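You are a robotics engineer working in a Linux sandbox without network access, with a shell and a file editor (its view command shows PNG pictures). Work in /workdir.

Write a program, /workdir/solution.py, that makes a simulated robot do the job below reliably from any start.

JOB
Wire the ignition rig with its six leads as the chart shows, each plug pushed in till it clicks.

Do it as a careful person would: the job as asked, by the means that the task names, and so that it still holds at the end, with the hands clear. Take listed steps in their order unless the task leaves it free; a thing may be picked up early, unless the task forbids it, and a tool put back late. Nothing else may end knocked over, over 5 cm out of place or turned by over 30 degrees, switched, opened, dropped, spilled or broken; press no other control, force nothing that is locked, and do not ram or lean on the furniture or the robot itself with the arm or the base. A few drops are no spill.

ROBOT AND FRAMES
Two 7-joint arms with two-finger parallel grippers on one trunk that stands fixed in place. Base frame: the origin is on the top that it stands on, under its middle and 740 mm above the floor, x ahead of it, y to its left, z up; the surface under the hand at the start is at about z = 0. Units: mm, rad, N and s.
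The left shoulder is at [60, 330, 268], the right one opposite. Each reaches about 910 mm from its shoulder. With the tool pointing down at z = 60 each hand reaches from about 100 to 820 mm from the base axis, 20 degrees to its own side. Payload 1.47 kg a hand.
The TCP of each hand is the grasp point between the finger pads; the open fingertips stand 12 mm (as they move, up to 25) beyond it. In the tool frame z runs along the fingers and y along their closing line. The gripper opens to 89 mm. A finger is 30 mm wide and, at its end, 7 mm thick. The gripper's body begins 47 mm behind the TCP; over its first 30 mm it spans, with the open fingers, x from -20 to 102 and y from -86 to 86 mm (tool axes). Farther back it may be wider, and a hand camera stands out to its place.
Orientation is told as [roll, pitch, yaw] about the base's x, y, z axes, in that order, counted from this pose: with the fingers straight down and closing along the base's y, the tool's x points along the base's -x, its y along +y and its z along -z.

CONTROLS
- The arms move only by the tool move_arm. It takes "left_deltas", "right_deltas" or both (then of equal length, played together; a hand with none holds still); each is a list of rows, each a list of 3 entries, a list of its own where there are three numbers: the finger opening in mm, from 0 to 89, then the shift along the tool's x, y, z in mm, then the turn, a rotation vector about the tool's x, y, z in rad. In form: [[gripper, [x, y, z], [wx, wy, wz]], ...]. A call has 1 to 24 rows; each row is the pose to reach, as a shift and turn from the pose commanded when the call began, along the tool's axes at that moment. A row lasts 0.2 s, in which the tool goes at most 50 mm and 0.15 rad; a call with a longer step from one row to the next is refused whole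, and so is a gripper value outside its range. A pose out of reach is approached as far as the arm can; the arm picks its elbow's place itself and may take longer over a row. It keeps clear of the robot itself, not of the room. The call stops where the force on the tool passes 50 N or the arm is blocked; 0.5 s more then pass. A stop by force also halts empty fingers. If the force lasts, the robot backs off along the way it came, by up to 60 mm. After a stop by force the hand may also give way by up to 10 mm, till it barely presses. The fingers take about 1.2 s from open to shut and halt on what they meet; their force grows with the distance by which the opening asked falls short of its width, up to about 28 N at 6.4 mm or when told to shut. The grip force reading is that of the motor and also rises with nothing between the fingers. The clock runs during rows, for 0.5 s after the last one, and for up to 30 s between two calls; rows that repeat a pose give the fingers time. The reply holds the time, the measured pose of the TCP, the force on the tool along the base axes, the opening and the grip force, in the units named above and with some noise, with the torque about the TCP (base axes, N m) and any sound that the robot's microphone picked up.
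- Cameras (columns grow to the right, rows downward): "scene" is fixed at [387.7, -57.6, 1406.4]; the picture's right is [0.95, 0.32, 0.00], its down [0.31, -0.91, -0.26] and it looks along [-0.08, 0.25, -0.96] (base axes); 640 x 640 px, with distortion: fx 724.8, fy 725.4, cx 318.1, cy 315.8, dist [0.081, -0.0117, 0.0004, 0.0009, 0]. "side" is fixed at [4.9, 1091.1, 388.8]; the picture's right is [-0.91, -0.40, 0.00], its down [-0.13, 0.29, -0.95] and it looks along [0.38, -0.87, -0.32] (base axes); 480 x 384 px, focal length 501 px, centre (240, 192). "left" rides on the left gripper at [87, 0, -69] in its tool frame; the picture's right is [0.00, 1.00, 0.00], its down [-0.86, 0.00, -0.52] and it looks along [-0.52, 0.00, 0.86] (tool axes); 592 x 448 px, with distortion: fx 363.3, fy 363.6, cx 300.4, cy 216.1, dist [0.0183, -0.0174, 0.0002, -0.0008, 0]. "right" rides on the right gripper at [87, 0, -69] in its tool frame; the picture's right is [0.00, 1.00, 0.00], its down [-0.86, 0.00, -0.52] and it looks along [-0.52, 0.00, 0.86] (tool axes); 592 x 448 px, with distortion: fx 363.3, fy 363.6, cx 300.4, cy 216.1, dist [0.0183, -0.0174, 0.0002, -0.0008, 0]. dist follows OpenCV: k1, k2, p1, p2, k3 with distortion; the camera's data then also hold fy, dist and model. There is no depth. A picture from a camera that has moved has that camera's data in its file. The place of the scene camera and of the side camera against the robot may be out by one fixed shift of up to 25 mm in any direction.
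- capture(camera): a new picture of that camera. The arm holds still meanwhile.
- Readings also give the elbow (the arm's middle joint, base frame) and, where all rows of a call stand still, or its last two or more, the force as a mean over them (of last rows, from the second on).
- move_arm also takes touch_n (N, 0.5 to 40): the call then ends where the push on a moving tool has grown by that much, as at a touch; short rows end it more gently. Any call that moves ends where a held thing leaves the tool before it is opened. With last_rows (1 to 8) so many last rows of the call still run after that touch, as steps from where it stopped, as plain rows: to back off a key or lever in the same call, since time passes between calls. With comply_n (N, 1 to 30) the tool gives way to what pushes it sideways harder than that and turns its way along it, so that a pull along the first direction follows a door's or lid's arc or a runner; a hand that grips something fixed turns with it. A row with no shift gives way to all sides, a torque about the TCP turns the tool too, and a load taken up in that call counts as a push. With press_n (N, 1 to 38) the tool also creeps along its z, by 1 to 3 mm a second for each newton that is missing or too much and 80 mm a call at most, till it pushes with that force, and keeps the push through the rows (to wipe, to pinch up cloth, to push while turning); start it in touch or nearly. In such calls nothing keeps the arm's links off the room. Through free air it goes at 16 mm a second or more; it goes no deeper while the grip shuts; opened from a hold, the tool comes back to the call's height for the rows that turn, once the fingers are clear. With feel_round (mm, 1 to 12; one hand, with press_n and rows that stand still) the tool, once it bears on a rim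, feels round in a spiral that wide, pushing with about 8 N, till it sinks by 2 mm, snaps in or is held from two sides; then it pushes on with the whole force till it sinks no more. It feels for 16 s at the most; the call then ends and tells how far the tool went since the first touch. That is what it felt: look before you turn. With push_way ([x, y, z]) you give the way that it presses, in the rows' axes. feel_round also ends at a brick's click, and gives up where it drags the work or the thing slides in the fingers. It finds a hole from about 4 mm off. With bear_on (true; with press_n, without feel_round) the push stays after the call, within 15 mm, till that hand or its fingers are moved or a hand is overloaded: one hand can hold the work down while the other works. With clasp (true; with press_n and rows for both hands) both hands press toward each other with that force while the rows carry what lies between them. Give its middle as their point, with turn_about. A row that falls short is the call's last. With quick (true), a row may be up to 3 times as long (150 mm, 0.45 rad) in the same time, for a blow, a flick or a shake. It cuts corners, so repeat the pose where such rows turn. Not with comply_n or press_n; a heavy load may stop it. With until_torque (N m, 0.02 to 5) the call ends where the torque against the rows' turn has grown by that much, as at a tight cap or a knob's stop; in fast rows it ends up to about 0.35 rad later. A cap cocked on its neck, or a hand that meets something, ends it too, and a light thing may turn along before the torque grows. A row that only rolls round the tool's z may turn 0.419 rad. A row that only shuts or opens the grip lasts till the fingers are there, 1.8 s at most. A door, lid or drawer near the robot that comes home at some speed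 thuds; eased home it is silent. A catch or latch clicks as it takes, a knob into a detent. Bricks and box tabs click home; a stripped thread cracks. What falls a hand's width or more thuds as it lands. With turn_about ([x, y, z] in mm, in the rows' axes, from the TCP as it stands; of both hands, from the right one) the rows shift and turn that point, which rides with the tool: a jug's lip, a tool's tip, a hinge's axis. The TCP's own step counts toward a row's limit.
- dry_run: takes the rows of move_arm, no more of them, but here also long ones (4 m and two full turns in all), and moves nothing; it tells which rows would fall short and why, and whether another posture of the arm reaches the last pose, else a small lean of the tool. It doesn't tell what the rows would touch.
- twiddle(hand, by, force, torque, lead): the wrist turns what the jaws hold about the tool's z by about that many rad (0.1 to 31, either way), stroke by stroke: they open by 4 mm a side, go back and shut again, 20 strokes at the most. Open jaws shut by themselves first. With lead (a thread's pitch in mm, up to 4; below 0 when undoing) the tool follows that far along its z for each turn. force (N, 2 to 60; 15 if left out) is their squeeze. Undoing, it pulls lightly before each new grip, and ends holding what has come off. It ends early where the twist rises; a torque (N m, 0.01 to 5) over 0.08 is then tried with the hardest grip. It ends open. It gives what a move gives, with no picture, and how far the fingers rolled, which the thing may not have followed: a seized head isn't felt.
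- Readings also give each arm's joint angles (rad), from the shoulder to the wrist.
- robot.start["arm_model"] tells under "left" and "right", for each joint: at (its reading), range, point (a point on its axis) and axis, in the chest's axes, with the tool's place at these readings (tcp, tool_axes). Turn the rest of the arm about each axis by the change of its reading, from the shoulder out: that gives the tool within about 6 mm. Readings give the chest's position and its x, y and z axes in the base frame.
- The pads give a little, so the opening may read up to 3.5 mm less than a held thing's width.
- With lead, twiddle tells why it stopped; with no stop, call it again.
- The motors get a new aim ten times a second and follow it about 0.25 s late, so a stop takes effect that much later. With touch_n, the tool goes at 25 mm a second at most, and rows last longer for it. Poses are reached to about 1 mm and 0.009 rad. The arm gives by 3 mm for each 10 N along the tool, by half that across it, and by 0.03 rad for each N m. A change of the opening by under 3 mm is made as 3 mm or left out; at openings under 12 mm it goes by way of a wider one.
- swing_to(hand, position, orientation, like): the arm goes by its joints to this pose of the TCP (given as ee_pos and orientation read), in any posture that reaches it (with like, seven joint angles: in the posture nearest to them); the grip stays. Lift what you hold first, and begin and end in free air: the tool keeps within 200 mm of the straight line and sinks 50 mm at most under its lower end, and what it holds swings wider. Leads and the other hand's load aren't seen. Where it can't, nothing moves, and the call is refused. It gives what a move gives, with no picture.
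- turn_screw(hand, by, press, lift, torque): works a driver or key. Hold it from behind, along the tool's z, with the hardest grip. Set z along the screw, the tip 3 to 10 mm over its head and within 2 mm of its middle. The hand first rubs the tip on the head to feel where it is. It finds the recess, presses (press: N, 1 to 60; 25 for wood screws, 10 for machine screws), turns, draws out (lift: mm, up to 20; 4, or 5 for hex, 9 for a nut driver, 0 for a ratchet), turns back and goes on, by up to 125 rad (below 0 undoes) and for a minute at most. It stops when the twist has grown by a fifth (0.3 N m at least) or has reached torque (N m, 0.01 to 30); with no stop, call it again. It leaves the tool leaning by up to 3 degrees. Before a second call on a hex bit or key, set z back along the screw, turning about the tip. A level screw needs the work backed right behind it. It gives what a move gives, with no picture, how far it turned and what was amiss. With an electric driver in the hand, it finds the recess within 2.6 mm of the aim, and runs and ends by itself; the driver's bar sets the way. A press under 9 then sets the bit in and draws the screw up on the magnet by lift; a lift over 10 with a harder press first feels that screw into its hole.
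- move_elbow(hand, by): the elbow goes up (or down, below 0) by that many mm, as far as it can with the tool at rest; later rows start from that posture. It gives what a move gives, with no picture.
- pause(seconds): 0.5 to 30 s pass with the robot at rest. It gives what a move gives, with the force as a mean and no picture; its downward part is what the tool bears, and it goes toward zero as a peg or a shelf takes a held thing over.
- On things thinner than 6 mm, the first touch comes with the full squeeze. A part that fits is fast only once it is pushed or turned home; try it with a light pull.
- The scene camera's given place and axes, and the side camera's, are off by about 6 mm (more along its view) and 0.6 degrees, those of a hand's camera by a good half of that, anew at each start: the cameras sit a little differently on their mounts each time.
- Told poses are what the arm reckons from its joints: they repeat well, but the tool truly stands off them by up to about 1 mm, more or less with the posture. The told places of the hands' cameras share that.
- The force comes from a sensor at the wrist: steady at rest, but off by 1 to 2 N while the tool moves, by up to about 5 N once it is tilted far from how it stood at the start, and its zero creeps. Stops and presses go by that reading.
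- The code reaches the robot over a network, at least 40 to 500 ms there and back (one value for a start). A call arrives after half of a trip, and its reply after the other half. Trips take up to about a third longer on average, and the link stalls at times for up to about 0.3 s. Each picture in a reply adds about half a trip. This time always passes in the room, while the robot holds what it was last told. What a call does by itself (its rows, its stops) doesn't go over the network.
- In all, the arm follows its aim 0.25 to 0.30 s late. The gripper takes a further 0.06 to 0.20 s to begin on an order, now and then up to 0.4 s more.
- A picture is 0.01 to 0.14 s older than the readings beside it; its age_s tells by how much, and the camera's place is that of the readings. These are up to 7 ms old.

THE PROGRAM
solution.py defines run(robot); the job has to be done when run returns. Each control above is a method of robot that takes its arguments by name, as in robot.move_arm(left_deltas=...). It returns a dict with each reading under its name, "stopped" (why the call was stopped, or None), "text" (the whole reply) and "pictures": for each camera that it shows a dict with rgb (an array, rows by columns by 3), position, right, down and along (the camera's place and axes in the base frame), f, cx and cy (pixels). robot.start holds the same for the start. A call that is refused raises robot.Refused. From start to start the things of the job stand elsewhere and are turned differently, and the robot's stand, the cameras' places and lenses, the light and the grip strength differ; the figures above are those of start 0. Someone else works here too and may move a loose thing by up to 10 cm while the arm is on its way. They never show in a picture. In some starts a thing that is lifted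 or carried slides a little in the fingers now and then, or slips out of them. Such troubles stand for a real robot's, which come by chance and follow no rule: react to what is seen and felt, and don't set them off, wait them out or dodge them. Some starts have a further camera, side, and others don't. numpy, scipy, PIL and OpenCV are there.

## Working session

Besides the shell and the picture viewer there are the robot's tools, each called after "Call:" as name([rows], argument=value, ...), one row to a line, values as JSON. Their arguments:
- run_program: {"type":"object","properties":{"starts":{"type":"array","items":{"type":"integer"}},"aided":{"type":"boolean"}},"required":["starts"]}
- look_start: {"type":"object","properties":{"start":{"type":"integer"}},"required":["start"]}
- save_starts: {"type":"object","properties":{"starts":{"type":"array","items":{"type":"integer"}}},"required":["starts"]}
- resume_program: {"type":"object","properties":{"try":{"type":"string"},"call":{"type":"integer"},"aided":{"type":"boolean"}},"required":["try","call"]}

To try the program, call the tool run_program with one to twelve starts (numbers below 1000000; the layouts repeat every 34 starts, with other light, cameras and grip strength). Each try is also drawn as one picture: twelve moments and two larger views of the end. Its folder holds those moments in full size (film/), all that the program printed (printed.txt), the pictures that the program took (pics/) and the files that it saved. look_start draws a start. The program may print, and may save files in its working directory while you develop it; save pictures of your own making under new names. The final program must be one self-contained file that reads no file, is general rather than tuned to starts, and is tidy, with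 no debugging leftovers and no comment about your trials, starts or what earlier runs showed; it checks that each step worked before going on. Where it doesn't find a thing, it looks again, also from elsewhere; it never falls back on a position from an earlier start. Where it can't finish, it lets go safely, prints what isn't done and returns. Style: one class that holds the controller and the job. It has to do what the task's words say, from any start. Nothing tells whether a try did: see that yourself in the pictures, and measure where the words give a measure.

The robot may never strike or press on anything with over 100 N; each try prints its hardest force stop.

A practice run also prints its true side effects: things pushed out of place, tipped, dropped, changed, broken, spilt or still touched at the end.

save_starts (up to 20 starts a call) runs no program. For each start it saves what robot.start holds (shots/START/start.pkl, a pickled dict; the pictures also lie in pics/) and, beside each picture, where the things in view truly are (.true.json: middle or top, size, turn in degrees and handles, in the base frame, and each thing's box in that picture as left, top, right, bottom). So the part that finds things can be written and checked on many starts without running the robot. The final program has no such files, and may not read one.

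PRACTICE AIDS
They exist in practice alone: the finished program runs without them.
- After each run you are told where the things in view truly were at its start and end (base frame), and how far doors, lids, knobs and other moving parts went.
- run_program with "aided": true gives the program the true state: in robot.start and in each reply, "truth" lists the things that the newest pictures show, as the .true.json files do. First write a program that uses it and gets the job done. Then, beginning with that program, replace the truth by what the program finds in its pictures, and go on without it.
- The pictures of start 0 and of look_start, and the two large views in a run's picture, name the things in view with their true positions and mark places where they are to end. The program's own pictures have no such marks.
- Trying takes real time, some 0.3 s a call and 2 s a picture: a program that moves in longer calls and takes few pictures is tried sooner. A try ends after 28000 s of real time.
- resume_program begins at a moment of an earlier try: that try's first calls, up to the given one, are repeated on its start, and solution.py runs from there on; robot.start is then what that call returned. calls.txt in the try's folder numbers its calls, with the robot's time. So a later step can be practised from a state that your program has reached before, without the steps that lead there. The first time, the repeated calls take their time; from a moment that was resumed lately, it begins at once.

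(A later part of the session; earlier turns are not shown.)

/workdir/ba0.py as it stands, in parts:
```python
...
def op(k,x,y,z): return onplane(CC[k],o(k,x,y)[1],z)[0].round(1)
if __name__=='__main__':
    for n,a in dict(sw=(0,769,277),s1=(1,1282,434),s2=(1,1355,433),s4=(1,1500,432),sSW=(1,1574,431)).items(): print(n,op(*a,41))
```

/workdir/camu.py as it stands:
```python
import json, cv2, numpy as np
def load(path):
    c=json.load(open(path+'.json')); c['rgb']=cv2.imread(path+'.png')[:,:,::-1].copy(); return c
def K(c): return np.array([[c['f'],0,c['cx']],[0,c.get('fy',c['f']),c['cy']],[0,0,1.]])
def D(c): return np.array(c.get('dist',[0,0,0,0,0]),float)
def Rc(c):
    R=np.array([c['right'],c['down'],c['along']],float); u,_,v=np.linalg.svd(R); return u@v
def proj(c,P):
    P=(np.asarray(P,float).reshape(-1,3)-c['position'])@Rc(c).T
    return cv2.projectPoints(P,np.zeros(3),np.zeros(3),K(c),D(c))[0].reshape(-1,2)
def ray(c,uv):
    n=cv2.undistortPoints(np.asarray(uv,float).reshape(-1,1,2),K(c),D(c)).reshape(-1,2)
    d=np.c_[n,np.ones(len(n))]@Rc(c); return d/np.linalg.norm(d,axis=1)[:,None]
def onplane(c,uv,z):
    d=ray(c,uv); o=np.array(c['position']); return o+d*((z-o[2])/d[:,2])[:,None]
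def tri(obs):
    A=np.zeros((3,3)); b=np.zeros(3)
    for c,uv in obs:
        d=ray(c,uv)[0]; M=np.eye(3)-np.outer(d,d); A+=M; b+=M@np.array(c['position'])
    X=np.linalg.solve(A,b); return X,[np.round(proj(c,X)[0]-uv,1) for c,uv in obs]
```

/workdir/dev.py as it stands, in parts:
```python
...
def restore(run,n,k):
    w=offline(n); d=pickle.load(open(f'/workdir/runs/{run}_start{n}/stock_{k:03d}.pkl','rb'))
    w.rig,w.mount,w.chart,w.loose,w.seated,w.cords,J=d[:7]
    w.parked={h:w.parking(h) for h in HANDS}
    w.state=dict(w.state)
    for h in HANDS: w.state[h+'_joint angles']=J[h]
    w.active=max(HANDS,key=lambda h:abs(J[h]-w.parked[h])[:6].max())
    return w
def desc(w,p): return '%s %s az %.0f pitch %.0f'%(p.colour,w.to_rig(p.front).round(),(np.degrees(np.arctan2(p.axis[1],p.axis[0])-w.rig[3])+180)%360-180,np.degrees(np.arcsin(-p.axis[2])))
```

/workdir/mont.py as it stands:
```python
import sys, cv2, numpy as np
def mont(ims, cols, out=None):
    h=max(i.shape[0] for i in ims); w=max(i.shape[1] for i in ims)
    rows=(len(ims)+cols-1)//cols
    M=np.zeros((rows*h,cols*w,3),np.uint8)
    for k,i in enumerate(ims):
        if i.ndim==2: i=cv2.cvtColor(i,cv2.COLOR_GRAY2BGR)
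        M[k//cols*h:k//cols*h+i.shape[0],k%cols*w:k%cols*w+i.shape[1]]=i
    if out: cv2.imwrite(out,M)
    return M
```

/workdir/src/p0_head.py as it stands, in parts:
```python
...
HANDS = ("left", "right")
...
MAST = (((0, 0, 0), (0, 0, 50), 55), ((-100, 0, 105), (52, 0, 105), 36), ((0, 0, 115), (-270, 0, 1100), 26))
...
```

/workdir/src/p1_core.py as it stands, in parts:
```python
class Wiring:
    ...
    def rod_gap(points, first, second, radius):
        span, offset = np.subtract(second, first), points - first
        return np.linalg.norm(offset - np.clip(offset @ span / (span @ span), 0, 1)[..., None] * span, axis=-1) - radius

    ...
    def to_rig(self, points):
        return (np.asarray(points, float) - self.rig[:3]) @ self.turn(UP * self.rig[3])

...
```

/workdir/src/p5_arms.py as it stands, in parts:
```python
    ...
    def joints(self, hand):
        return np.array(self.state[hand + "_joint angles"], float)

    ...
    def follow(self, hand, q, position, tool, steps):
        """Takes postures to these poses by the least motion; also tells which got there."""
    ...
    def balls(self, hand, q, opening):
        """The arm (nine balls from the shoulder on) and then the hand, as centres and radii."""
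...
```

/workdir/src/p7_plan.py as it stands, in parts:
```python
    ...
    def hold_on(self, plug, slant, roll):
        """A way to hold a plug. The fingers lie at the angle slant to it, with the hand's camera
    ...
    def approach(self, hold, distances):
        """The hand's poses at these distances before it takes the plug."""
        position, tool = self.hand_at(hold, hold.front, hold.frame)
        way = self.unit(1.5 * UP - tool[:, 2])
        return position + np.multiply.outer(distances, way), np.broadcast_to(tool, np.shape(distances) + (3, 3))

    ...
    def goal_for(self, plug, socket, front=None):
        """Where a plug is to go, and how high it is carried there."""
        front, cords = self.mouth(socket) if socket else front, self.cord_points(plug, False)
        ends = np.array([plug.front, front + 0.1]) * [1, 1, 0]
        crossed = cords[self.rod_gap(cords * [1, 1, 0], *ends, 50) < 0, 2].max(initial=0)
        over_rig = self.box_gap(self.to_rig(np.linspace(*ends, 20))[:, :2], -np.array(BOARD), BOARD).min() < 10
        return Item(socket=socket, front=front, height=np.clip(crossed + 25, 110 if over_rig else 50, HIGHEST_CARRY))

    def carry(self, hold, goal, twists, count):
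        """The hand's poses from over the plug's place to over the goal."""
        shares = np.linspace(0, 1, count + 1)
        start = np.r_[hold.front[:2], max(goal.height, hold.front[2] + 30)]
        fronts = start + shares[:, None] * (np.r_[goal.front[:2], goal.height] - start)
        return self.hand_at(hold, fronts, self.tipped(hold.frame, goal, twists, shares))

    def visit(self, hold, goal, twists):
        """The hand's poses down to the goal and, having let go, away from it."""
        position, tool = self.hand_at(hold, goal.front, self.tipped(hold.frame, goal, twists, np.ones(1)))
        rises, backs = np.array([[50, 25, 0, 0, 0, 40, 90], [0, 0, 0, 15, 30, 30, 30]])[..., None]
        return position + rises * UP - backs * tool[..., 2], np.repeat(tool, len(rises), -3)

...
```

```bash
cd /workdir; awk '$1>515 && $1<590' runs/008_start31/printed.txt | cut -c1-200 | head -60; echo; awk '$1>431 && $1<513' runs/008_start5/printed.txt | cut -c1-200 | head -120; tail -5 runs/008_start5/printed.txt
```

```text
 515.1 RESULT battery False
 515.1 look left [-94. 249.   7.] cost 0.8
 516.7    swing left [-1.11 -0.02 -0.07  2.02  0.23  1.75 -2.79] off [-0.06 -0.    0.06  0.   -0.   -0.    0.  ] 
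 522.6    plug orange [ 25.6 152.6  43.4] az -22 pitch 89 support 0.90
 522.6    plug red [-34.3 173.4  38.9] az 92 pitch -13 support 0.96
 522.6    plug red [-100.6  222.9    6.6] az -71 pitch 0 support 0.89
 522.6    seated A [6.58 2.62 2.17] 0.95 3
 522.6    cord [array([ 19., 150.,  41.]), array([-57.,  14.,  41.])] score 0.67 top 109
 522.6 plan left red [-101.  223.    7.] to battery slant 35 roll 0 twist 160 height 134 cost 2.3 (hold 0.5)
 529.0    swing left [-1.18 -0.31  0.14  2.1   0.22  1.5  -2.35] off [ 0.09  0.   -0.07 -0.   -0.02 -0.01  0.02] 
 530.8    swing left [-1.86  0.15  0.48  2.37  0.38  1.5  -2.79] off [ 0.06 -0.   -0.06  0.    0.01  0.   -0.01] 
 534.2    seen 45 [-1.27 -0.    1.32] [ 0.   -0.16] support 0.88 2 pic 88
 536.6    seen 14 [-0.21 -0.    0.15] [ 0. -0.] support 0.89 3 pic 89
 539.5    stop: ['stopped in row 4 (left hand): the force on the tool changed by as much as was asked; the c'] [0.9 0.4 0.2]
 539.5    at plug [-0.98  4.25  9.56] [0.9 0.4 0.2]
 541.8 look left [-101.  223.    7.] cost 0.8
 543.8    swing left [-1.2  -0.18 -0.05  2.08  0.16  1.63 -2.81] off [ 0.05 -0.   -0.04 -0.   -0.01 -0.    0.  ] 
 545.1    swing left [-1.1  -0.1  -0.08  2.12  0.23  1.74 -2.78] off [-0. -0.  0.  0. -0. -0.  0.] 
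 550.9    plug red [-35.4 173.3  41.5] az 92 pitch -17 support 0.95
 550.9    plug red [-101.1  223.1    6.6] az -71 pitch 0 support 0.88
 550.9    seated A [6.12 2.74 2.12] 0.86 3
 550.9    cord [array([ 19., 150.,  41.]), array([-57.,  14.,  41.])] score 0.67 top 109
 550.9 plan left red [-101.  223.    7.] to battery slant 35 roll 0 twist 60 height 134 cost 5.6 (hold 0.5)
 557.2    swing left [-1.68 -0.17  0.22  2.13  0.26  1.66 -2.52] off [ 0.08  0.01 -0.07 -0.   -0.01 -0.    0.  ] 
 558.5    swing left [-1.62 -0.17  0.14  2.12  0.24  1.66 -2.51] off [ 0.01  0.   -0.01 -0.   -0.   -0.    0.  ] 
 559.8    swing left [-1.86  0.15  0.48  2.37  0.38  1.5  -2.79] off [ 0.07 -0.   -0.06 -0.    0.01  0.   -0.01] 
 563.4    seen 45 [-1.05 -0.    1.05] [ 0.   -0.16] support 0.88 2 pic 94
 565.7    seen 14 [-0.13  0.   -0.01] [ 0.   -0.01] support 0.89 3 pic 95
 568.5    stop: ['stopped in row 4 (left hand): the force on the tool changed by as much as was asked; the c'] [0.3 0.3 0.1]
 568.5    at plug [-1.07  3.34  9.46] [0.3 0.3 0.1]
 570.8 look left [-101.  223.    7.] cost 0.8
 573.0    swing left [-1.2  -0.18 -0.05  2.08  0.16  1.63 -2.81] off [ 0.03 -0.   -0.03  0.   -0.   -0.    0.  ] 
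 574.2    swing left [-1.1  -0.1  -0.08  2.12  0.23  1.74 -2.78] off [-0.01 -0.    0.01  0.   -0.   -0.   -0.  ] 
 579.9    plug red [-101.1  223.1    6.6] az -71 pitch 0 support 0.89
 579.9    plug red [-86.8 251.3   6.6] az -103 pitch 8 support 0.90
 579.9    seated A [5.99 2.75 2.57] 0.87 3
 579.9    cord [array([-101.,  223.,    7.]), array([-87., 251.,   7.])] score 0.90 top 11
 579.9    cord [array([ 19., 150.,  41.]), array([-57.,  14.,  41.])] score 0.67 top 109
 579.9 plan left red [-87. 251.   7.] to battery slant 45 roll 0 twist 170 height 134 cost 1.8 (hold 0.3)
 587.1    swing left [ 0.69 -0.95 -1.55  2.27 -0.5   1.55 -2.17] off [-0.  0. -0.  0.  0. -0.  0.] 

 431.8 RESULT C True
 431.8 look left [  10. -179.   24.] cost 0.6
 434.4    swing left [ 0.85  0.1   0.64  1.89 -0.53  1.64  2.38] off [-0.01  0.    0.02 -0.   -0.01  0.01  0.  ] 
 439.7    plug orange [  87.3 -263.8    7. ] az 81 pitch 0 support 0.91
 439.7    plug orange [  37.8 -269.     7. ] az -124 pitch 0 support 0.94
 439.7    plug orange [ 128.6 -270.5    7. ] az 82 pitch -0 support 0.91
 439.7    plug blue [-148.2 -155.9    7. ] az 102 pitch 0 support 0.90
 439.7    plug blue [-189.2 -164.6    7. ] az 102 pitch -0 support 0.89
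 439.7    seated C [ 1.95 -0.58  0.53] 0.93 3
 439.7    cord [array([  87., -264.,    7.]), array([ 129., -270.,    7.])] score 0.89 top 5
 439.7    cord [array([-189., -165.,    7.]), array([-148., -156.,    7.])] score 0.84 top 5
 439.7    cord [array([-57.,  70.,  41.]), array([-48., 158.,  41.])] score 0.77 top 120
 439.7 look left [  60. -330.    0.] cost 1.0
 450.2    plug orange [  87.8 -263.7    7. ] az 81 pitch -0 support 0.93
 450.2    plug orange [ 129.3 -270.5    7. ] az 81 pitch -0 support 0.93
 450.2    plug orange [  38.6 -269.     7. ] az -124 pitch -0 support 0.91
 450.2    plug blue [-188.  -164.7    7. ] az 101 pitch -0 support 0.87
 450.2    plug blue [-141.  -181.6    8.9] az 158 pitch 53 support 0.00
 450.2    cord [array([  88., -264.,    7.]), array([ 129., -270.,    7.])] score 0.91 top 7
 450.2    cord [array([-188., -165.,    7.]), array([-148., -156.,    7.])] score 0.84 top 5
 450.2    cord [array([-57.,  70.,  41.]), array([-48., 158.,  41.])] score 0.77 top 120
 450.2 look left [-130. -290.    0.] cost 0.9
 456.4    swing left [ 0.83 -0.14 -0.07  2.19  0.43  1.59 -2.48] off [ 0.05 -0.   -0.05  0.   -0.   -0.    0.01] 
 459.9    plug orange [  38.  -269.2    7. ] az -124 pitch 0 support 0.92
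 459.9    plug blue [-148.1 -156.3    7. ] az 102 pitch 0 support 0.89
 459.9    plug blue [-189.3 -165.2    7. ] az 102 pitch 0 support 0.88
 459.9    cord [array([  88., -264.,    7.]), array([ 129., -270.,    7.])] score 0.91 top 7
 459.9    cord [array([-148., -156.,    7.]), array([-189., -165.,    7.])] score 0.85 top 9
 459.9    cord [array([-57.,  70.,  41.]), array([-48., 158.,  41.])] score 0.77 top 120
 459.9 look left [   0. -160.    0.] cost 0.2
 468.0    plug orange [ 127.4 -270.6    6.9] az 82 pitch -0 support 0.92
 468.0    plug orange [  36.8 -269.3    7. ] az -124 pitch 0 support 0.93
 468.0    plug orange [  86.1 -263.9    7. ] az 81 pitch -0 support 0.92
 468.0    plug blue [-190.3 -165.     7. ] az 102 pitch 0 support 0.88
 468.0    plug blue [-149.3 -156.3    7. ] az 102 pitch 0 support 0.89
 468.0    seated B [ 0.91  0.43 -1.15] 0.93 3
 468.0    seated C [ 1.1   0.23 -0.01] 0.92 3
 468.0    cord [array([  86., -264.,    7.]), array([ 127., -271.,    7.])] score 0.91 top 7
 468.0    cord [array([-149., -156.,    7.]), array([-190., -165.,    7.])] score 0.85 top 9
 468.0    cord [array([-57.,  70.,  41.]), array([-48., 158.,  41.])] score 0.77 top 120
 468.0 look left [ 170. -260.    0.] cost 1.3
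 478.4    plug orange [  86.5 -263.2    7. ] az 81 pitch 0 support 0.93
 478.4    plug orange [ 128. -270.    7.] az 81 pitch 0 support 0.93
 478.4    plug orange [  37.2 -268.6    7. ] az -124 pitch 0 support 0.94
 478.4    cord [array([  86., -263.,    7.]), array([ 128., -270.,    7.])] score 0.91 top 7
 478.4    cord [array([-149., -156.,    7.]), array([-190., -165.,    7.])] score 0.85 top 9
 478.4    cord [array([-57.,  70.,  41.]), array([-48., 158.,  41.])] score 0.77 top 120
 478.4 look left [-190. -130.    0.] cost 0.9
 483.4    swing left [ 1.6  -0.52 -1.11  2.24 -0.07  1.7  -2.45] off [-0.02  0.01  0.02  0.    0.01 -0.   -0.02] 
 486.8    plug orange [  37.9 -269.5    7. ] az -123 pitch 0 support 0.91
 486.8    plug blue [-189.8 -165.6    7. ] az 102 pitch 0 support 0.86
 486.8    plug blue [-148.5 -156.7    7. ] az 102 pitch 0 support 0.85
 486.8    cord [array([  86., -263.,    7.]), array([ 128., -270.,    7.])] score 0.91 top 7
 486.8    cord [array([-190., -166.,    7.]), array([-149., -157.,    7.])] score 0.89 top 7
 486.8    cord [array([-57.,  70.,  41.]), array([-48., 158.,  41.])] score 0.77 top 120
 486.8 look left [ -60. -460.    0.] cost 1.7
 495.7    plug orange [  38.2 -268.9    7. ] az -124 pitch 0 support 0.90
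 495.7    cord [array([  86., -263.,    7.]), array([ 128., -270.,    7.])] score 0.91 top 7
 495.7    cord [array([-190., -166.,    7.]), array([-149., -157.,    7.])] score 0.89 top 7
 495.7    cord [array([-57.,  70.,  41.]), array([-48., 158.,  41.])] score 0.77 top 120
 495.7 look left [ 150. -460.    0.] cost 2.4
 498.3    swing left [ 0.9  -0.03 -0.04  2.24  1.07  1.   -2.25] off [ 0.09  0.   -0.09 -0.   -0.    0.   -0.  ] 
 501.8    plug orange [ 128.7 -270.1    7. ] az 82 pitch 0 support 0.92
 501.8    plug orange [  87.2 -263.3    7. ] az 81 pitch 0 support 0.90
 501.8    plug orange [  38.1 -268.6    7. ] az -124 pitch 0 support 0.91
 501.8    cord [array([ 129., -270.,    7.]), array([  87., -263.,    7.])] score 0.91 top 6
 501.8    cord [array([-190., -166.,    7.]), array([-149., -157.,    7.])] score 0.89 top 7
 501.8    cord [array([-57.,  70.,  41.]), array([-48., 158.,  41.])] score 0.77 top 120
 501.8 look left [0. 0. 0.] cost 0.4
 512.1    plug blue [-149.8 -156.9    7. ] az 102 pitch 0 support 0.84
 512.1    plug blue [-190.7 -165.7    7. ] az 102 pitch 0 support 0.86
 512.1    seated B [-0.11  0.19  0.16] 0.91 3
 512.1    seated C [0.28 0.33 1.14] 0.90 3
 512.1    cord [array([ 129., -270.,    7.]), array([  87., -263.,    7.])] score 0.91 top 6
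 512.1    cord [array([-191., -166.,    7.]), array([-150., -157.,    7.])] score 0.89 top 7
 512.1    cord [array([-57.,  70.,  41.]), array([-48., 158.,  41.])] score 0.77 top 120
 512.1 plan left orange [  87. -263.    7.] to D slant -65 roll 0 twist 60 height 110 cost 2.7 (hold 1.8)
 709.2    cord [array([  19., -150.,   41.]), array([-57., -14.,  41.])] score 0.41 top 98
 709.2 NO PLAN ('blue', 'switch', 'SW')
 718.1    swing left [-0.95 -0.95  0.    2.15  0.    1.95  0.98] off [-0.  0.  0.  0.  0.  0. -0.] 
Not done: the orange lead from C to 4.
Not done: the blue lead from switch to SW.
```

```bash
cd /workdir; grep -B3 "dry run" runs/008_start0/printed.txt | cut -c1-330 | grep -E "swing|dry|plan"; cat > t_own.py <<'E'
from dev import *
def parts(w,hand,q,opening=25):
    c,r=w.balls(hand,q,opening)
    own=np.linalg.norm(c[7:,None]-c[None,:3],axis=-1)-r[7:,None]-r[:3]
    col=[ (w.rod_gap(c[3:],m.points[0]*[1,1,0],m.points[0],58)-r[3:]) for m in w.models.values()]
    mast=np.min([w.rod_gap(c[3:],*rod)-r[3:] for rod in MAST],0)
    f=HANDS[hand=='left']; p,s=w.balls(f,w.joints(f),89); ap=np.linalg.norm(c[:,None]-p,axis=-1)-r[:,None]-s
    return 'own %.0f %s colL %.0f (%d) colR %.0f (%d) mast %.0f (%d) other %.0f %s'%(own.min(),np.unravel_index(own.argmin(),own.shape),col[0].min(),col[0].argmin()+3,col[1].min(),col[1].argmin()+3,mast.min(),mast.argmin()+3,ap.min(),np.unravel_index(ap.argmin(),ap.shape))
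def case(k,front,so,slant,twist,q,h,hand='left'):
    w=restore('008',0,k); p=min(w.loose,key=lambda p:np.linalg.norm(w.to_rig(p.front)-front)); hold=w.hold_on(p,np.radians(slant),0); g=w.goal_for(p,so); g.height=h
    path=[w.approach(hold,d) for d in (100,50,0,40)]+list(zip(*w.carry(hold,g,np.radians(twist),12)))+list(zip(*w.visit(hold,g,np.radians(twist))))
    q=np.array(q); print(desc(w,p),w.joints('right'))
    for i,(a,b) in enumerate(path):
        q,ok=w.follow(hand,q,a,b,10); print(i,q,ok,parts(w,hand,q).replace('np.int64',''))
if __name__=='__main__': exec(sys.argv[1])
E
```

```text
  84.3 plan left orange [ 53. 306.   7.] to 1 slant 55 roll 0 twist -220 height 110 cost 3.4 (hold 1.3)
  93.2    swing left [-0.52 -0.38  0.12  2.26 -0.31  1.31  0.62] off [ 0.01 -0.   -0.01  0.   -0.   -0.   -0.01] 
  95.9    swing left [-0.25 -0.1   0.06  2.54 -0.8   0.92  2.19] off [-0.03 -0.    0.03  0.    0.   -0.01  0.  ] 
  95.9    dry run: left hand would fall short: row 14, 15, 16, 17, 18, 19, 20, 21, 22, 23 (row 14: the arm would meet the robot's body; short by 7.0 mm and 1.484 rad; another posture of the arm reaches the last pose)
  95.9 plan left orange [ 53. 306.   7.] to 1 slant 55 roll 0 twist -220 height 110 cost 3.4 (hold 1.3)
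  98.5    swing left [-0.21 -0.37  0.22  2.13 -0.49  1.22  2.03] off [ 0.04  0.   -0.04  0.   -0.01  0.    0.01] 
 100.1    swing left [ 0.29 -0.11 -0.48  2.53 -0.85  0.96  2.22] off [-0.03  0.    0.02  0.   -0.   -0.01 -0.  ] 
 100.1    dry run: left hand would fall short: row 14, 15, 16, 17, 18, 19, 20, 21, 22, 23 (row 14: the arm would meet the robot's body; short by 7.0 mm and 1.484 rad; another posture of the arm reaches the last pose)
 100.1 plan left orange [ 53. 306.   7.] to 1 slant 55 roll 0 twist -220 height 110 cost 3.5 (hold 1.3)
 103.1    swing left [-0.59 -0.32  0.15  2.18 -0.45  1.08  2.18] off [-0.01  0.    0.   -0.    0.01 -0.   -0.01] 
 104.6    swing left [-0.66 -0.12  0.47  2.54 -0.75  0.89  2.15] off [ 0.04  0.01 -0.04 -0.   -0.01  0.01  0.01] 
 104.6    dry run: left hand would fall short: row 14, 15, 16, 17, 18, 19, 20, 21, 22, 23 (row 14: the arm would meet the robot's body; short by 7.0 mm and 1.484 rad; another posture of the arm reaches the last pose)
 569.1 plan left blue [ -60. -265.    7.] to switch slant 45 roll 0 twist 10 height 124 cost 4.0 (hold 0.8)
 581.7    dry run: left hand would fall short: row 1, 2, 3 (row 1: the arm would meet the other arm; short by 50.0 mm and 0.0 rad; another posture of the arm reaches the last pose)
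 928.8    swing left [ 1.9  -0.95  0.    2.15  0.    1.95  1.5 ] off [-0.1  -0.    0.04 -0.    0.03  0.   -0.07] 
 929.7 plan left blue [-110. -241.    7.] to SW slant 55 roll 0 twist -190 height 117 cost 5.7 (hold 4.1)
 934.8    dry run: left hand would fall short: row 16, 17, 18, 19, 20, 21, 22, 23 (row 16: the arm would meet the robot's body; short by 5.0 mm and 1.868 rad; another posture of the arm reaches the last pose)
 934.8 plan left blue [-110. -241.    7.] to SW slant 55 roll 0 twist -190 height 117 cost 5.9 (hold 4.1)
 937.5    swing left [ 0.88 -0.17  0.27  1.73 -0.4   1.32  2.58] off [-0.02 -0.    0.01 -0.    0.01 -0.   -0.01] 
 939.6    swing left [ 0.86  0.19  0.66  2.19 -0.57  1.31  2.61] off [ 0.02 -0.   -0.02 -0.    0.   -0.   -0.  ] 
 939.6    dry run: left hand would fall short: row 16, 17, 18, 19, 20, 21, 22, 23 (row 16: the arm would meet the robot's body; short by 5.0 mm and 1.868 rad; another posture of the arm reaches the last pose)
 939.6 plan left blue [-110. -241.    7.] to SW slant 55 roll 0 twist -200 height 117 cost 6.0 (hold 4.1)
 942.4    swing left [ 1.52 -0.17 -0.02  1.73 -0.36  1.31  2.48] off [-0.08  0.    0.07 -0.01  0.01 -0.   -0.01] 
 944.0    swing left [ 2.    0.17 -0.52  2.21 -0.41  1.22  2.47] off [-0.06 -0.01  0.06 -0.   -0.01  0.    0.01] 
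 944.0    dry run: left hand would fall short: row 15, 16, 17, 18, 19, 20, 21, 22, 23 (row 15: the arm would meet the robot's body; short by 3.0 mm and 1.344 rad; another posture of the arm reaches the last pose)
```

```bash
cd /workdir; python t_own.py "case(20,[53,306,7],'1',55,-220,[-0.25,-0.1,0.06,2.54,-0.8,0.92,2.19],110); case(142,[-110,-241,7],'SW',55,-190,[0.86,0.19,0.66,2.19,-0.57,1.31,2.61],117); case(111,[-60,-265,7],'switch',45,10,[1.3,0.3,0.3,2,0,1.3,0],124)" | cut -c1-200; grep -m3 "dry run" runs/008_start0/calls.txt | cut -c1-300; python - <<'E'
import pickle
s=pickle.load(open('/workdir/shots/0/start.pkl','rb')); print(s['arm_model']['left'])
E
```

```text
orange [ 53. 306.   7.] az 103 pitch 0 [-0.61 -0.95 -0.01  2.15 -0.01  1.95 -1.48]
0 [-0.25 -0.1   0.06  2.54 -0.8   0.92  2.19] True own 155 ((0), (1)) colL 150 (3) colR 578 (3) mast 271 (3) other 403 ((3), (3))
1 [-0.28  0.03  0.04  2.55 -0.93  0.8   2.31] True own 152 ((0), (1)) colL 150 (3) colR 590 (3) mast 301 (3) other 419 ((1), (3))
2 [-0.31  0.19  0.    2.53 -1.08  0.71  2.45] True own 156 ((0), (1)) colL 150 (3) colR 604 (3) mast 335 (3) other 430 ((1), (3))
3 [-0.29  0.06  0.04  2.55 -0.96  0.78  2.34] True own 152 ((0), (1)) colL 150 (3) colR 593 (3) mast 307 (3) other 421 ((1), (3))
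4 [-0.3  -0.12  0.05  2.54 -0.82  0.9   2.13] True own 154 ((0), (1)) colL 150 (3) colR 579 (3) mast 269 (3) other 401 ((3), (3))
5 [-0.3  -0.34 -0.04  2.74 -0.76  0.68  1.74] True own 112 ((0), (0)) colL 118 (6) colR 565 (3) mast 228 (3) other 369 ((3), (3))
6 [-0.22 -0.5  -0.21  2.84 -0.61  0.61  1.23] True own 81 ((0), (0)) colL 92 (6) colR 567 (3) mast 215 (3) other 361 ((3), (3))
7 [-0.09 -0.59 -0.39  2.85 -0.48  0.69  0.76] True own 78 ((0), (0)) colL 90 (6) colR 584 (3) mast 227 (3) other 375 ((3), (3))
8 [ 0.05 -0.61 -0.51  2.8  -0.4   0.84  0.39] True own 94 ((0), (0)) colL 103 (6) colR 604 (3) mast 249 (3) other 396 ((3), (3))
9 [ 0.18 -0.57 -0.57  2.72 -0.36  0.99  0.11] True own 116 ((0), (0)) colL 122 (6) colR 619 (3) mast 268 (3) other 415 ((1), (3))
10 [ 0.3  -0.5  -0.57  2.66 -0.35  1.11 -0.12] True own 131 ((0), (1)) colL 138 (6) colR 626 (3) mast 281 (3) other 419 ((1), (3))
11 [ 0.41 -0.43 -0.53  2.62 -0.38  1.21 -0.29] True own 139 ((0), (1)) colL 147 (6) colR 626 (3) mast 287 (3) other 421 ((1), (3))
12 [ 0.52 -0.38 -0.44  2.61 -0.43  1.28 -0.41] True own 140 ((0), (1)) colL 148 (6) colR 598 (7) mast 288 (3) other 421 ((1), (3))
13 [ 0.62 -0.36 -0.33  2.64 -0.5   1.33 -0.49] True own 130 ((9), (0)) colL 139 (16) colR 536 (8) mast 286 (3) other 420 ((1), (3))
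14 [ 0.74 -0.35 -0.2   2.7  -0.57  1.36 -0.53] True own 116 ((11), (0)) colL 122 (16) colR 456 (8) mast 274 (23) other 410 ((6), (3))
15 [ 0.86 -0.36 -0.05  2.77 -0.64  1.38 -0.55] True own 98 ((13), (0)) colL 104 (16) colR 381 (8) mast 213 (23) other 350 ((8), (1))
16 [ 1.   -0.37  0.1   2.86 -0.7   1.39 -0.54] True own 76 ((0), (0)) colL 88 (16) colR 330 (8) mast 141 (8) other 295 ((8), (1))
17 [ 0.99 -0.3   0.1   2.87 -0.73  1.33 -0.48] True own 74 ((0), (0)) colL 86 (6) colR 330 (8) mast 128 (8) other 298 ((8), (1))
18 [ 0.98 -0.19  0.1   2.87 -0.77  1.25 -0.41] True own 73 ((0), (0)) colL 86 (6) colR 330 (8) mast 111 (8) other 304 ((8), (1))
19 [ 0.96 -0.08  0.09  2.86 -0.82  1.18 -0.32] True own 76 ((0), (0)) colL 88 (6) colR 330 (8) mast 97 (8) other 308 ((8), (0))
20 [ 0.99 -0.1   0.11  2.84 -0.76  1.22 -0.34] True own 82 ((0), (0)) colL 88 (16) colR 318 (8) mast 93 (8) other 295 ((8), (0))
21 [ 1.01 -0.11  0.14  2.81 -0.72  1.26 -0.36] True own 89 ((0), (0)) colL 89 (16) colR 306 (8) mast 90 (8) other 282 ((8), (0))
22 [ 1.03 -0.27  0.15  2.81 -0.66  1.37 -0.47] True own 91 ((0), (0)) colL 89 (16) colR 306 (8) mast 118 (8) other 273 ((8), (1))
23 [ 1.04 -0.42  0.15  2.77 -0.62  1.52 -0.6 ] True own 75 ((11), (0)) colL 89 (16) colR 309 (8) mast 145 (8) other 266 ((8), (1))
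blue [-110. -241.    7.] az 44 pitch 0 [-0.61 -0.95 -0.01  2.15 -0.01  1.95 -1.49]
0 [ 0.86  0.19  0.66  2.19 -0.57  1.31  2.61] True own 206 ((0), (2)) colL 150 (3) colR 101 (8) mast 44 (15) other 51 ((8), (1))
1 [ 0.86  0.28  0.63  2.24 -0.66  1.21  2.69] True own 201 ((0), (2)) colL 150 (3) colR 104 (8) mast 33 (17) other 74 ((8), (1))
2 [ 0.87  0.39  0.58  2.27 -0.77  1.12  2.78] True own 199 ((0), (2)) colL 150 (3) colR 114 (8) mast 22 (19) other 91 ((8), (0))
3 [ 0.86  0.3   0.62  2.25 -0.69  1.19  2.71] True own 201 ((0), (2)) colL 150 (3) colR 106 (8) mast 32 (19) other 79 ((8), (0))
4 [ 0.8   0.1   0.67  2.24 -0.55  1.29  2.54] True own 201 ((0), (2)) colL 150 (3) colR 123 (8) mast 64 (15) other 73 ((8), (1))
5 [ 0.73 -0.2   0.66  2.5  -0.4   0.99  2.12] True own 161 ((0), (1)) colL 150 (3) colR 190 (8) mast 74 (22) other 133 ((8), (1))
6 [ 0.8  -0.41  0.5   2.69 -0.22  0.8   1.64] True own 125 ((0), (1)) colL 130 (6) colR 252 (8) mast 87 (22) other 194 ((8), (1))
7 [ 0.91 -0.5   0.27  2.77 -0.1   0.76  1.16] True own 101 ((0), (0)) colL 109 (6) colR 285 (20) mast 113 (16) other 246 ((8), (2))
8 [ 0.98 -0.51  0.05  2.76 -0.04  0.82  0.73] True own 104 ((0), (0)) colL 111 (6) colR 311 (20) mast 121 (16) other 284 ((20), (0))
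9 [ 1.03 -0.45 -0.09  2.69 -0.03  0.95  0.36] True own 125 ((0), (1)) colL 130 (6) colR 328 (20) mast 130 (16) other 301 ((20), (0))
10 [ 1.08 -0.36 -0.17  2.59 -0.06  1.08  0.07] True own 145 ((0), (1)) colL 150 (3) colR 337 (20) mast 139 (16) other 310 ((20), (0))
11 [ 1.11 -0.26 -0.19  2.49 -0.12  1.2  -0.16] True own 163 ((0), (1)) colL 150 (3) colR 327 (23) mast 146 (16) other 300 ((8), (1))
12 [ 1.15 -0.19 -0.17  2.44 -0.23  1.29 -0.34] True own 173 ((0), (1)) colL 150 (3) colR 306 (8) mast 151 (16) other 274 ((8), (1))
13 [ 1.19 -0.16 -0.13  2.45 -0.36  1.34 -0.47] True own 172 ((0), (1)) colL 150 (3) colR 273 (8) mast 142 (23) other 241 ((8), (1))
14 [ 1.24 -0.17 -0.07  2.51 -0.51  1.35 -0.56] True own 158 ((9), (0)) colL 150 (3) colR 249 (8) mast 107 (23) other 213 ((8), (1))
15 [ 1.29 -0.23 -0.    2.64 -0.68  1.34 -0.6 ] True own 134 ((0), (1)) colL 141 (6) colR 246 (8) mast 82 (23) other 204 ((8), (1))
16 [ 1.35 -0.34  0.07  2.82 -0.84  1.32 -0.62] True own 88 ((0), (0)) colL 98 (6) colR 276 (8) mast 67 (8) other 228 ((8), (1))
17 [ 1.34 -0.24  0.07  2.82 -0.88  1.25 -0.54] True own 86 ((0), (0)) colL 96 (6) colR 276 (8) mast 60 (8) other 234 ((8), (1))
18 [ 1.33 -0.14  0.07  2.82 -0.93  1.19 -0.45] True own 87 ((0), (0)) colL 97 (6) colR 276 (8) mast 53 (8) other 240 ((8), (1))
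19 [ 1.32 -0.03  0.06  2.81 -0.98  1.13 -0.37] True own 90 ((0), (0)) colL 100 (6) colR 276 (8) mast 32 (8) other 249 ((8), (1))
20 [ 1.34 -0.05  0.09  2.8  -0.92  1.17 -0.39] True own 94 ((0), (0)) colL 104 (6) colR 268 (8) mast 33 (8) other 237 ((8), (1))
21 [ 1.37 -0.07  0.11  2.78 -0.87  1.2  -0.41] True own 99 ((0), (0)) colL 108 (6) colR 261 (8) mast 29 (8) other 225 ((8), (1))
22 [ 1.38 -0.23  0.12  2.78 -0.8   1.3  -0.53] True own 99 ((0), (0)) colL 107 (6) colR 261 (8) mast 39 (8) other 214 ((8), (1))
23 [ 1.39 -0.38  0.13  2.75 -0.75  1.43 -0.67] True own 104 ((13), (0)) colL 115 (6) colR 263 (8) mast 51 (8) other 205 ((8), (2))
blue [ -47. -250.    7.] az 71 pitch -0 [-0.6  -0.95 -0.01  2.15 -0.01  1.95 -1.48]
0 [ 1.47  0.54 -0.19  1.69 -0.33  1.58  2.62] True own 252 ((0), (2)) colL 150 (3) colR 77 (8) mast 115 (3) other 50 ((8), (0))
1 [ 1.45  0.58 -0.19  1.78 -0.34  1.46  2.65] True own 244 ((0), (2)) colL 150 (3) colR 88 (8) mast 112 (3) other 63 ((8), (0))
2 [ 1.43  0.64 -0.19  1.84 -0.35  1.34  2.68] True own 239 ((0), (2)) colL 150 (3) colR 101 (8) mast 107 (3) other 86 ((8), (0))
3 [ 1.45  0.59 -0.19  1.79 -0.34  1.43  2.66] True own 243 ((0), (2)) colL 150 (3) colR 91 (8) mast 111 (3) other 67 ((8), (0))
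4 [ 1.46  0.43 -0.21  1.8  -0.36  1.58  2.6 ] True own 243 ((0), (2)) colL 150 (3) colR 106 (8) mast 134 (15) other 79 ((8), (0))
5 [ 1.43  0.3  -0.21  1.92 -0.33  1.46  2.59] True own 231 ((0), (2)) colL 150 (3) colR 141 (8) mast 137 (15) other 114 ((8), (0))
6 [ 1.39  0.18 -0.22  2.05 -0.3   1.34  2.57] True own 220 ((0), (2)) colL 150 (3) colR 178 (8) mast 140 (15) other 151 ((8), (0))
7 [ 1.36  0.06 -0.24  2.17 -0.26  1.22  2.53] True own 208 ((0), (2)) colL 150 (3) colR 218 (8) mast 144 (15) other 191 ((8), (0))
8 [ 1.33 -0.06 -0.27  2.29 -0.22  1.11  2.48] True own 197 ((0), (2)) colL 150 (3) colR 258 (8) mast 149 (15) other 228 ((8), (1))
9 [ 1.3  -0.17 -0.3   2.4  -0.18  1.    2.42] True own 180 ((0), (1)) colL 150 (3) colR 283 (22) mast 154 (15) other 256 ((22), (0))
10 [ 1.28 -0.28 -0.35  2.51 -0.12  0.9   2.34] True own 159 ((0), (1)) colL 150 (3) colR 306 (22) mast 159 (15) other 280 ((22), (0))
11 [ 1.26 -0.38 -0.42  2.61 -0.06  0.8   2.25] True own 140 ((0), (1)) colL 148 (6) colR 331 (22) mast 165 (15) other 304 ((22), (0))
12 [ 1.25 -0.48 -0.5   2.71 -0.01  0.72  2.14] True own 121 ((0), (0)) colL 126 (6) colR 355 (22) mast 172 (15) other 328 ((22), (0))
13 [ 1.24 -0.58 -0.6   2.79  0.05  0.66  2.03] True own 96 ((0), (0)) colL 105 (6) colR 379 (9) mast 178 (15) other 353 ((22), (0))
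14 [ 1.23 -0.68 -0.71  2.86  0.1   0.61  1.9 ] True own 75 ((0), (0)) colL 87 (6) colR 389 (9) mast 185 (15) other 377 ((9), (0))
15 [ 1.22 -0.77 -0.85  2.92  0.13  0.58  1.78] True own 57 ((0), (0)) colL 72 (6) colR 399 (9) mast 191 (9) other 387 ((9), (0))
16 [ 1.2  -0.86 -0.99  2.96  0.15  0.56  1.64] True own 45 ((0), (0)) colL 61 (6) colR 409 (9) mast 195 (9) other 397 ((9), (0))
17 [ 1.32 -0.79 -1.14  2.99  0.18  0.44  1.54] True own 38 ((0), (0)) colL 56 (6) colR 409 (9) mast 191 (15) other 406 ((9), (0))
18 [ 1.44 -0.75 -1.29  2.99  0.2   0.35  1.45] True own 36 ((0), (0)) colL 54 (6) colR 409 (9) mast 188 (15) other 414 ((9), (0))
19 [ 1.59 -0.74 -1.45  2.99  0.23  0.25  1.37] True own 38 ((0), (0)) colL 56 (6) colR 409 (9) mast 187 (15) other 423 ((9), (0))
20 [ 1.47 -0.74 -1.37  2.99  0.2   0.33  1.38] True own 37 ((0), (0)) colL 55 (6) colR 419 (9) mast 195 (15) other 428 ((9), (0))
21 [ 1.35 -0.75 -1.29  2.99  0.18  0.41  1.4 ] True own 37 ((0), (0)) colL 55 (6) colR 430 (9) mast 203 (15) other 433 ((0), (3))
22 [ 1.17 -0.82 -1.07  2.98  0.16  0.57  1.52] True own 41 ((0), (0)) colL 58 (6) colR 430 (9) mast 205 (9) other 422 ((9), (0))
23 [ 1.05 -0.92 -0.89  2.93  0.16  0.74  1.65] True own 56 ((0), (0)) colL 71 (6) colR 430 (9) mast 214 (9) other 411 ((9), (0))
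{'at': [-0.87546, -0.31835, 0.25831, 2.15234, 0.08395, 1.29992, 2.48954], 'range': [[-3.05433, 3.05433], [-2.02458, 2.05949], [-3.05433, 3.05433], [-0.05236, 3.15905], [-3.05433, 3.05433], [-1.65806, 3.10669], [-3.05433, 3.05433]], 'point': [[60.0, 330.0, 0.0], [60.0, 330.0, 0.0], [1.3, 259.6, 278.3], [42.4, 288.0, 294.2], [325.1, 495.7, 276.5], [325.1, 495.7, 276.5], [385.4, 541.6, 179.4]], 'axis': [[0.0, 0.0, -1.0], [-0.7678, 0.6407, 0.0], [0.2005, 0.2403, -0.9498], [-0.5869, 0.8057, 0.0799], [-0.7657, -0.5844, 0.2689], [-0.6069, 0.7948, -0.0009], [0.0005, 0.0015, 1.0]], 'slides': [False, False, False, False, False, False, False], 'tcp': [385.4, 541.4, 29.6], 'tool_axes': [[-1.0, 0.0, 0.0005], [0.0, 1.0, -0.0015], [-0.0005, -0.0015, -1.0]]}
```

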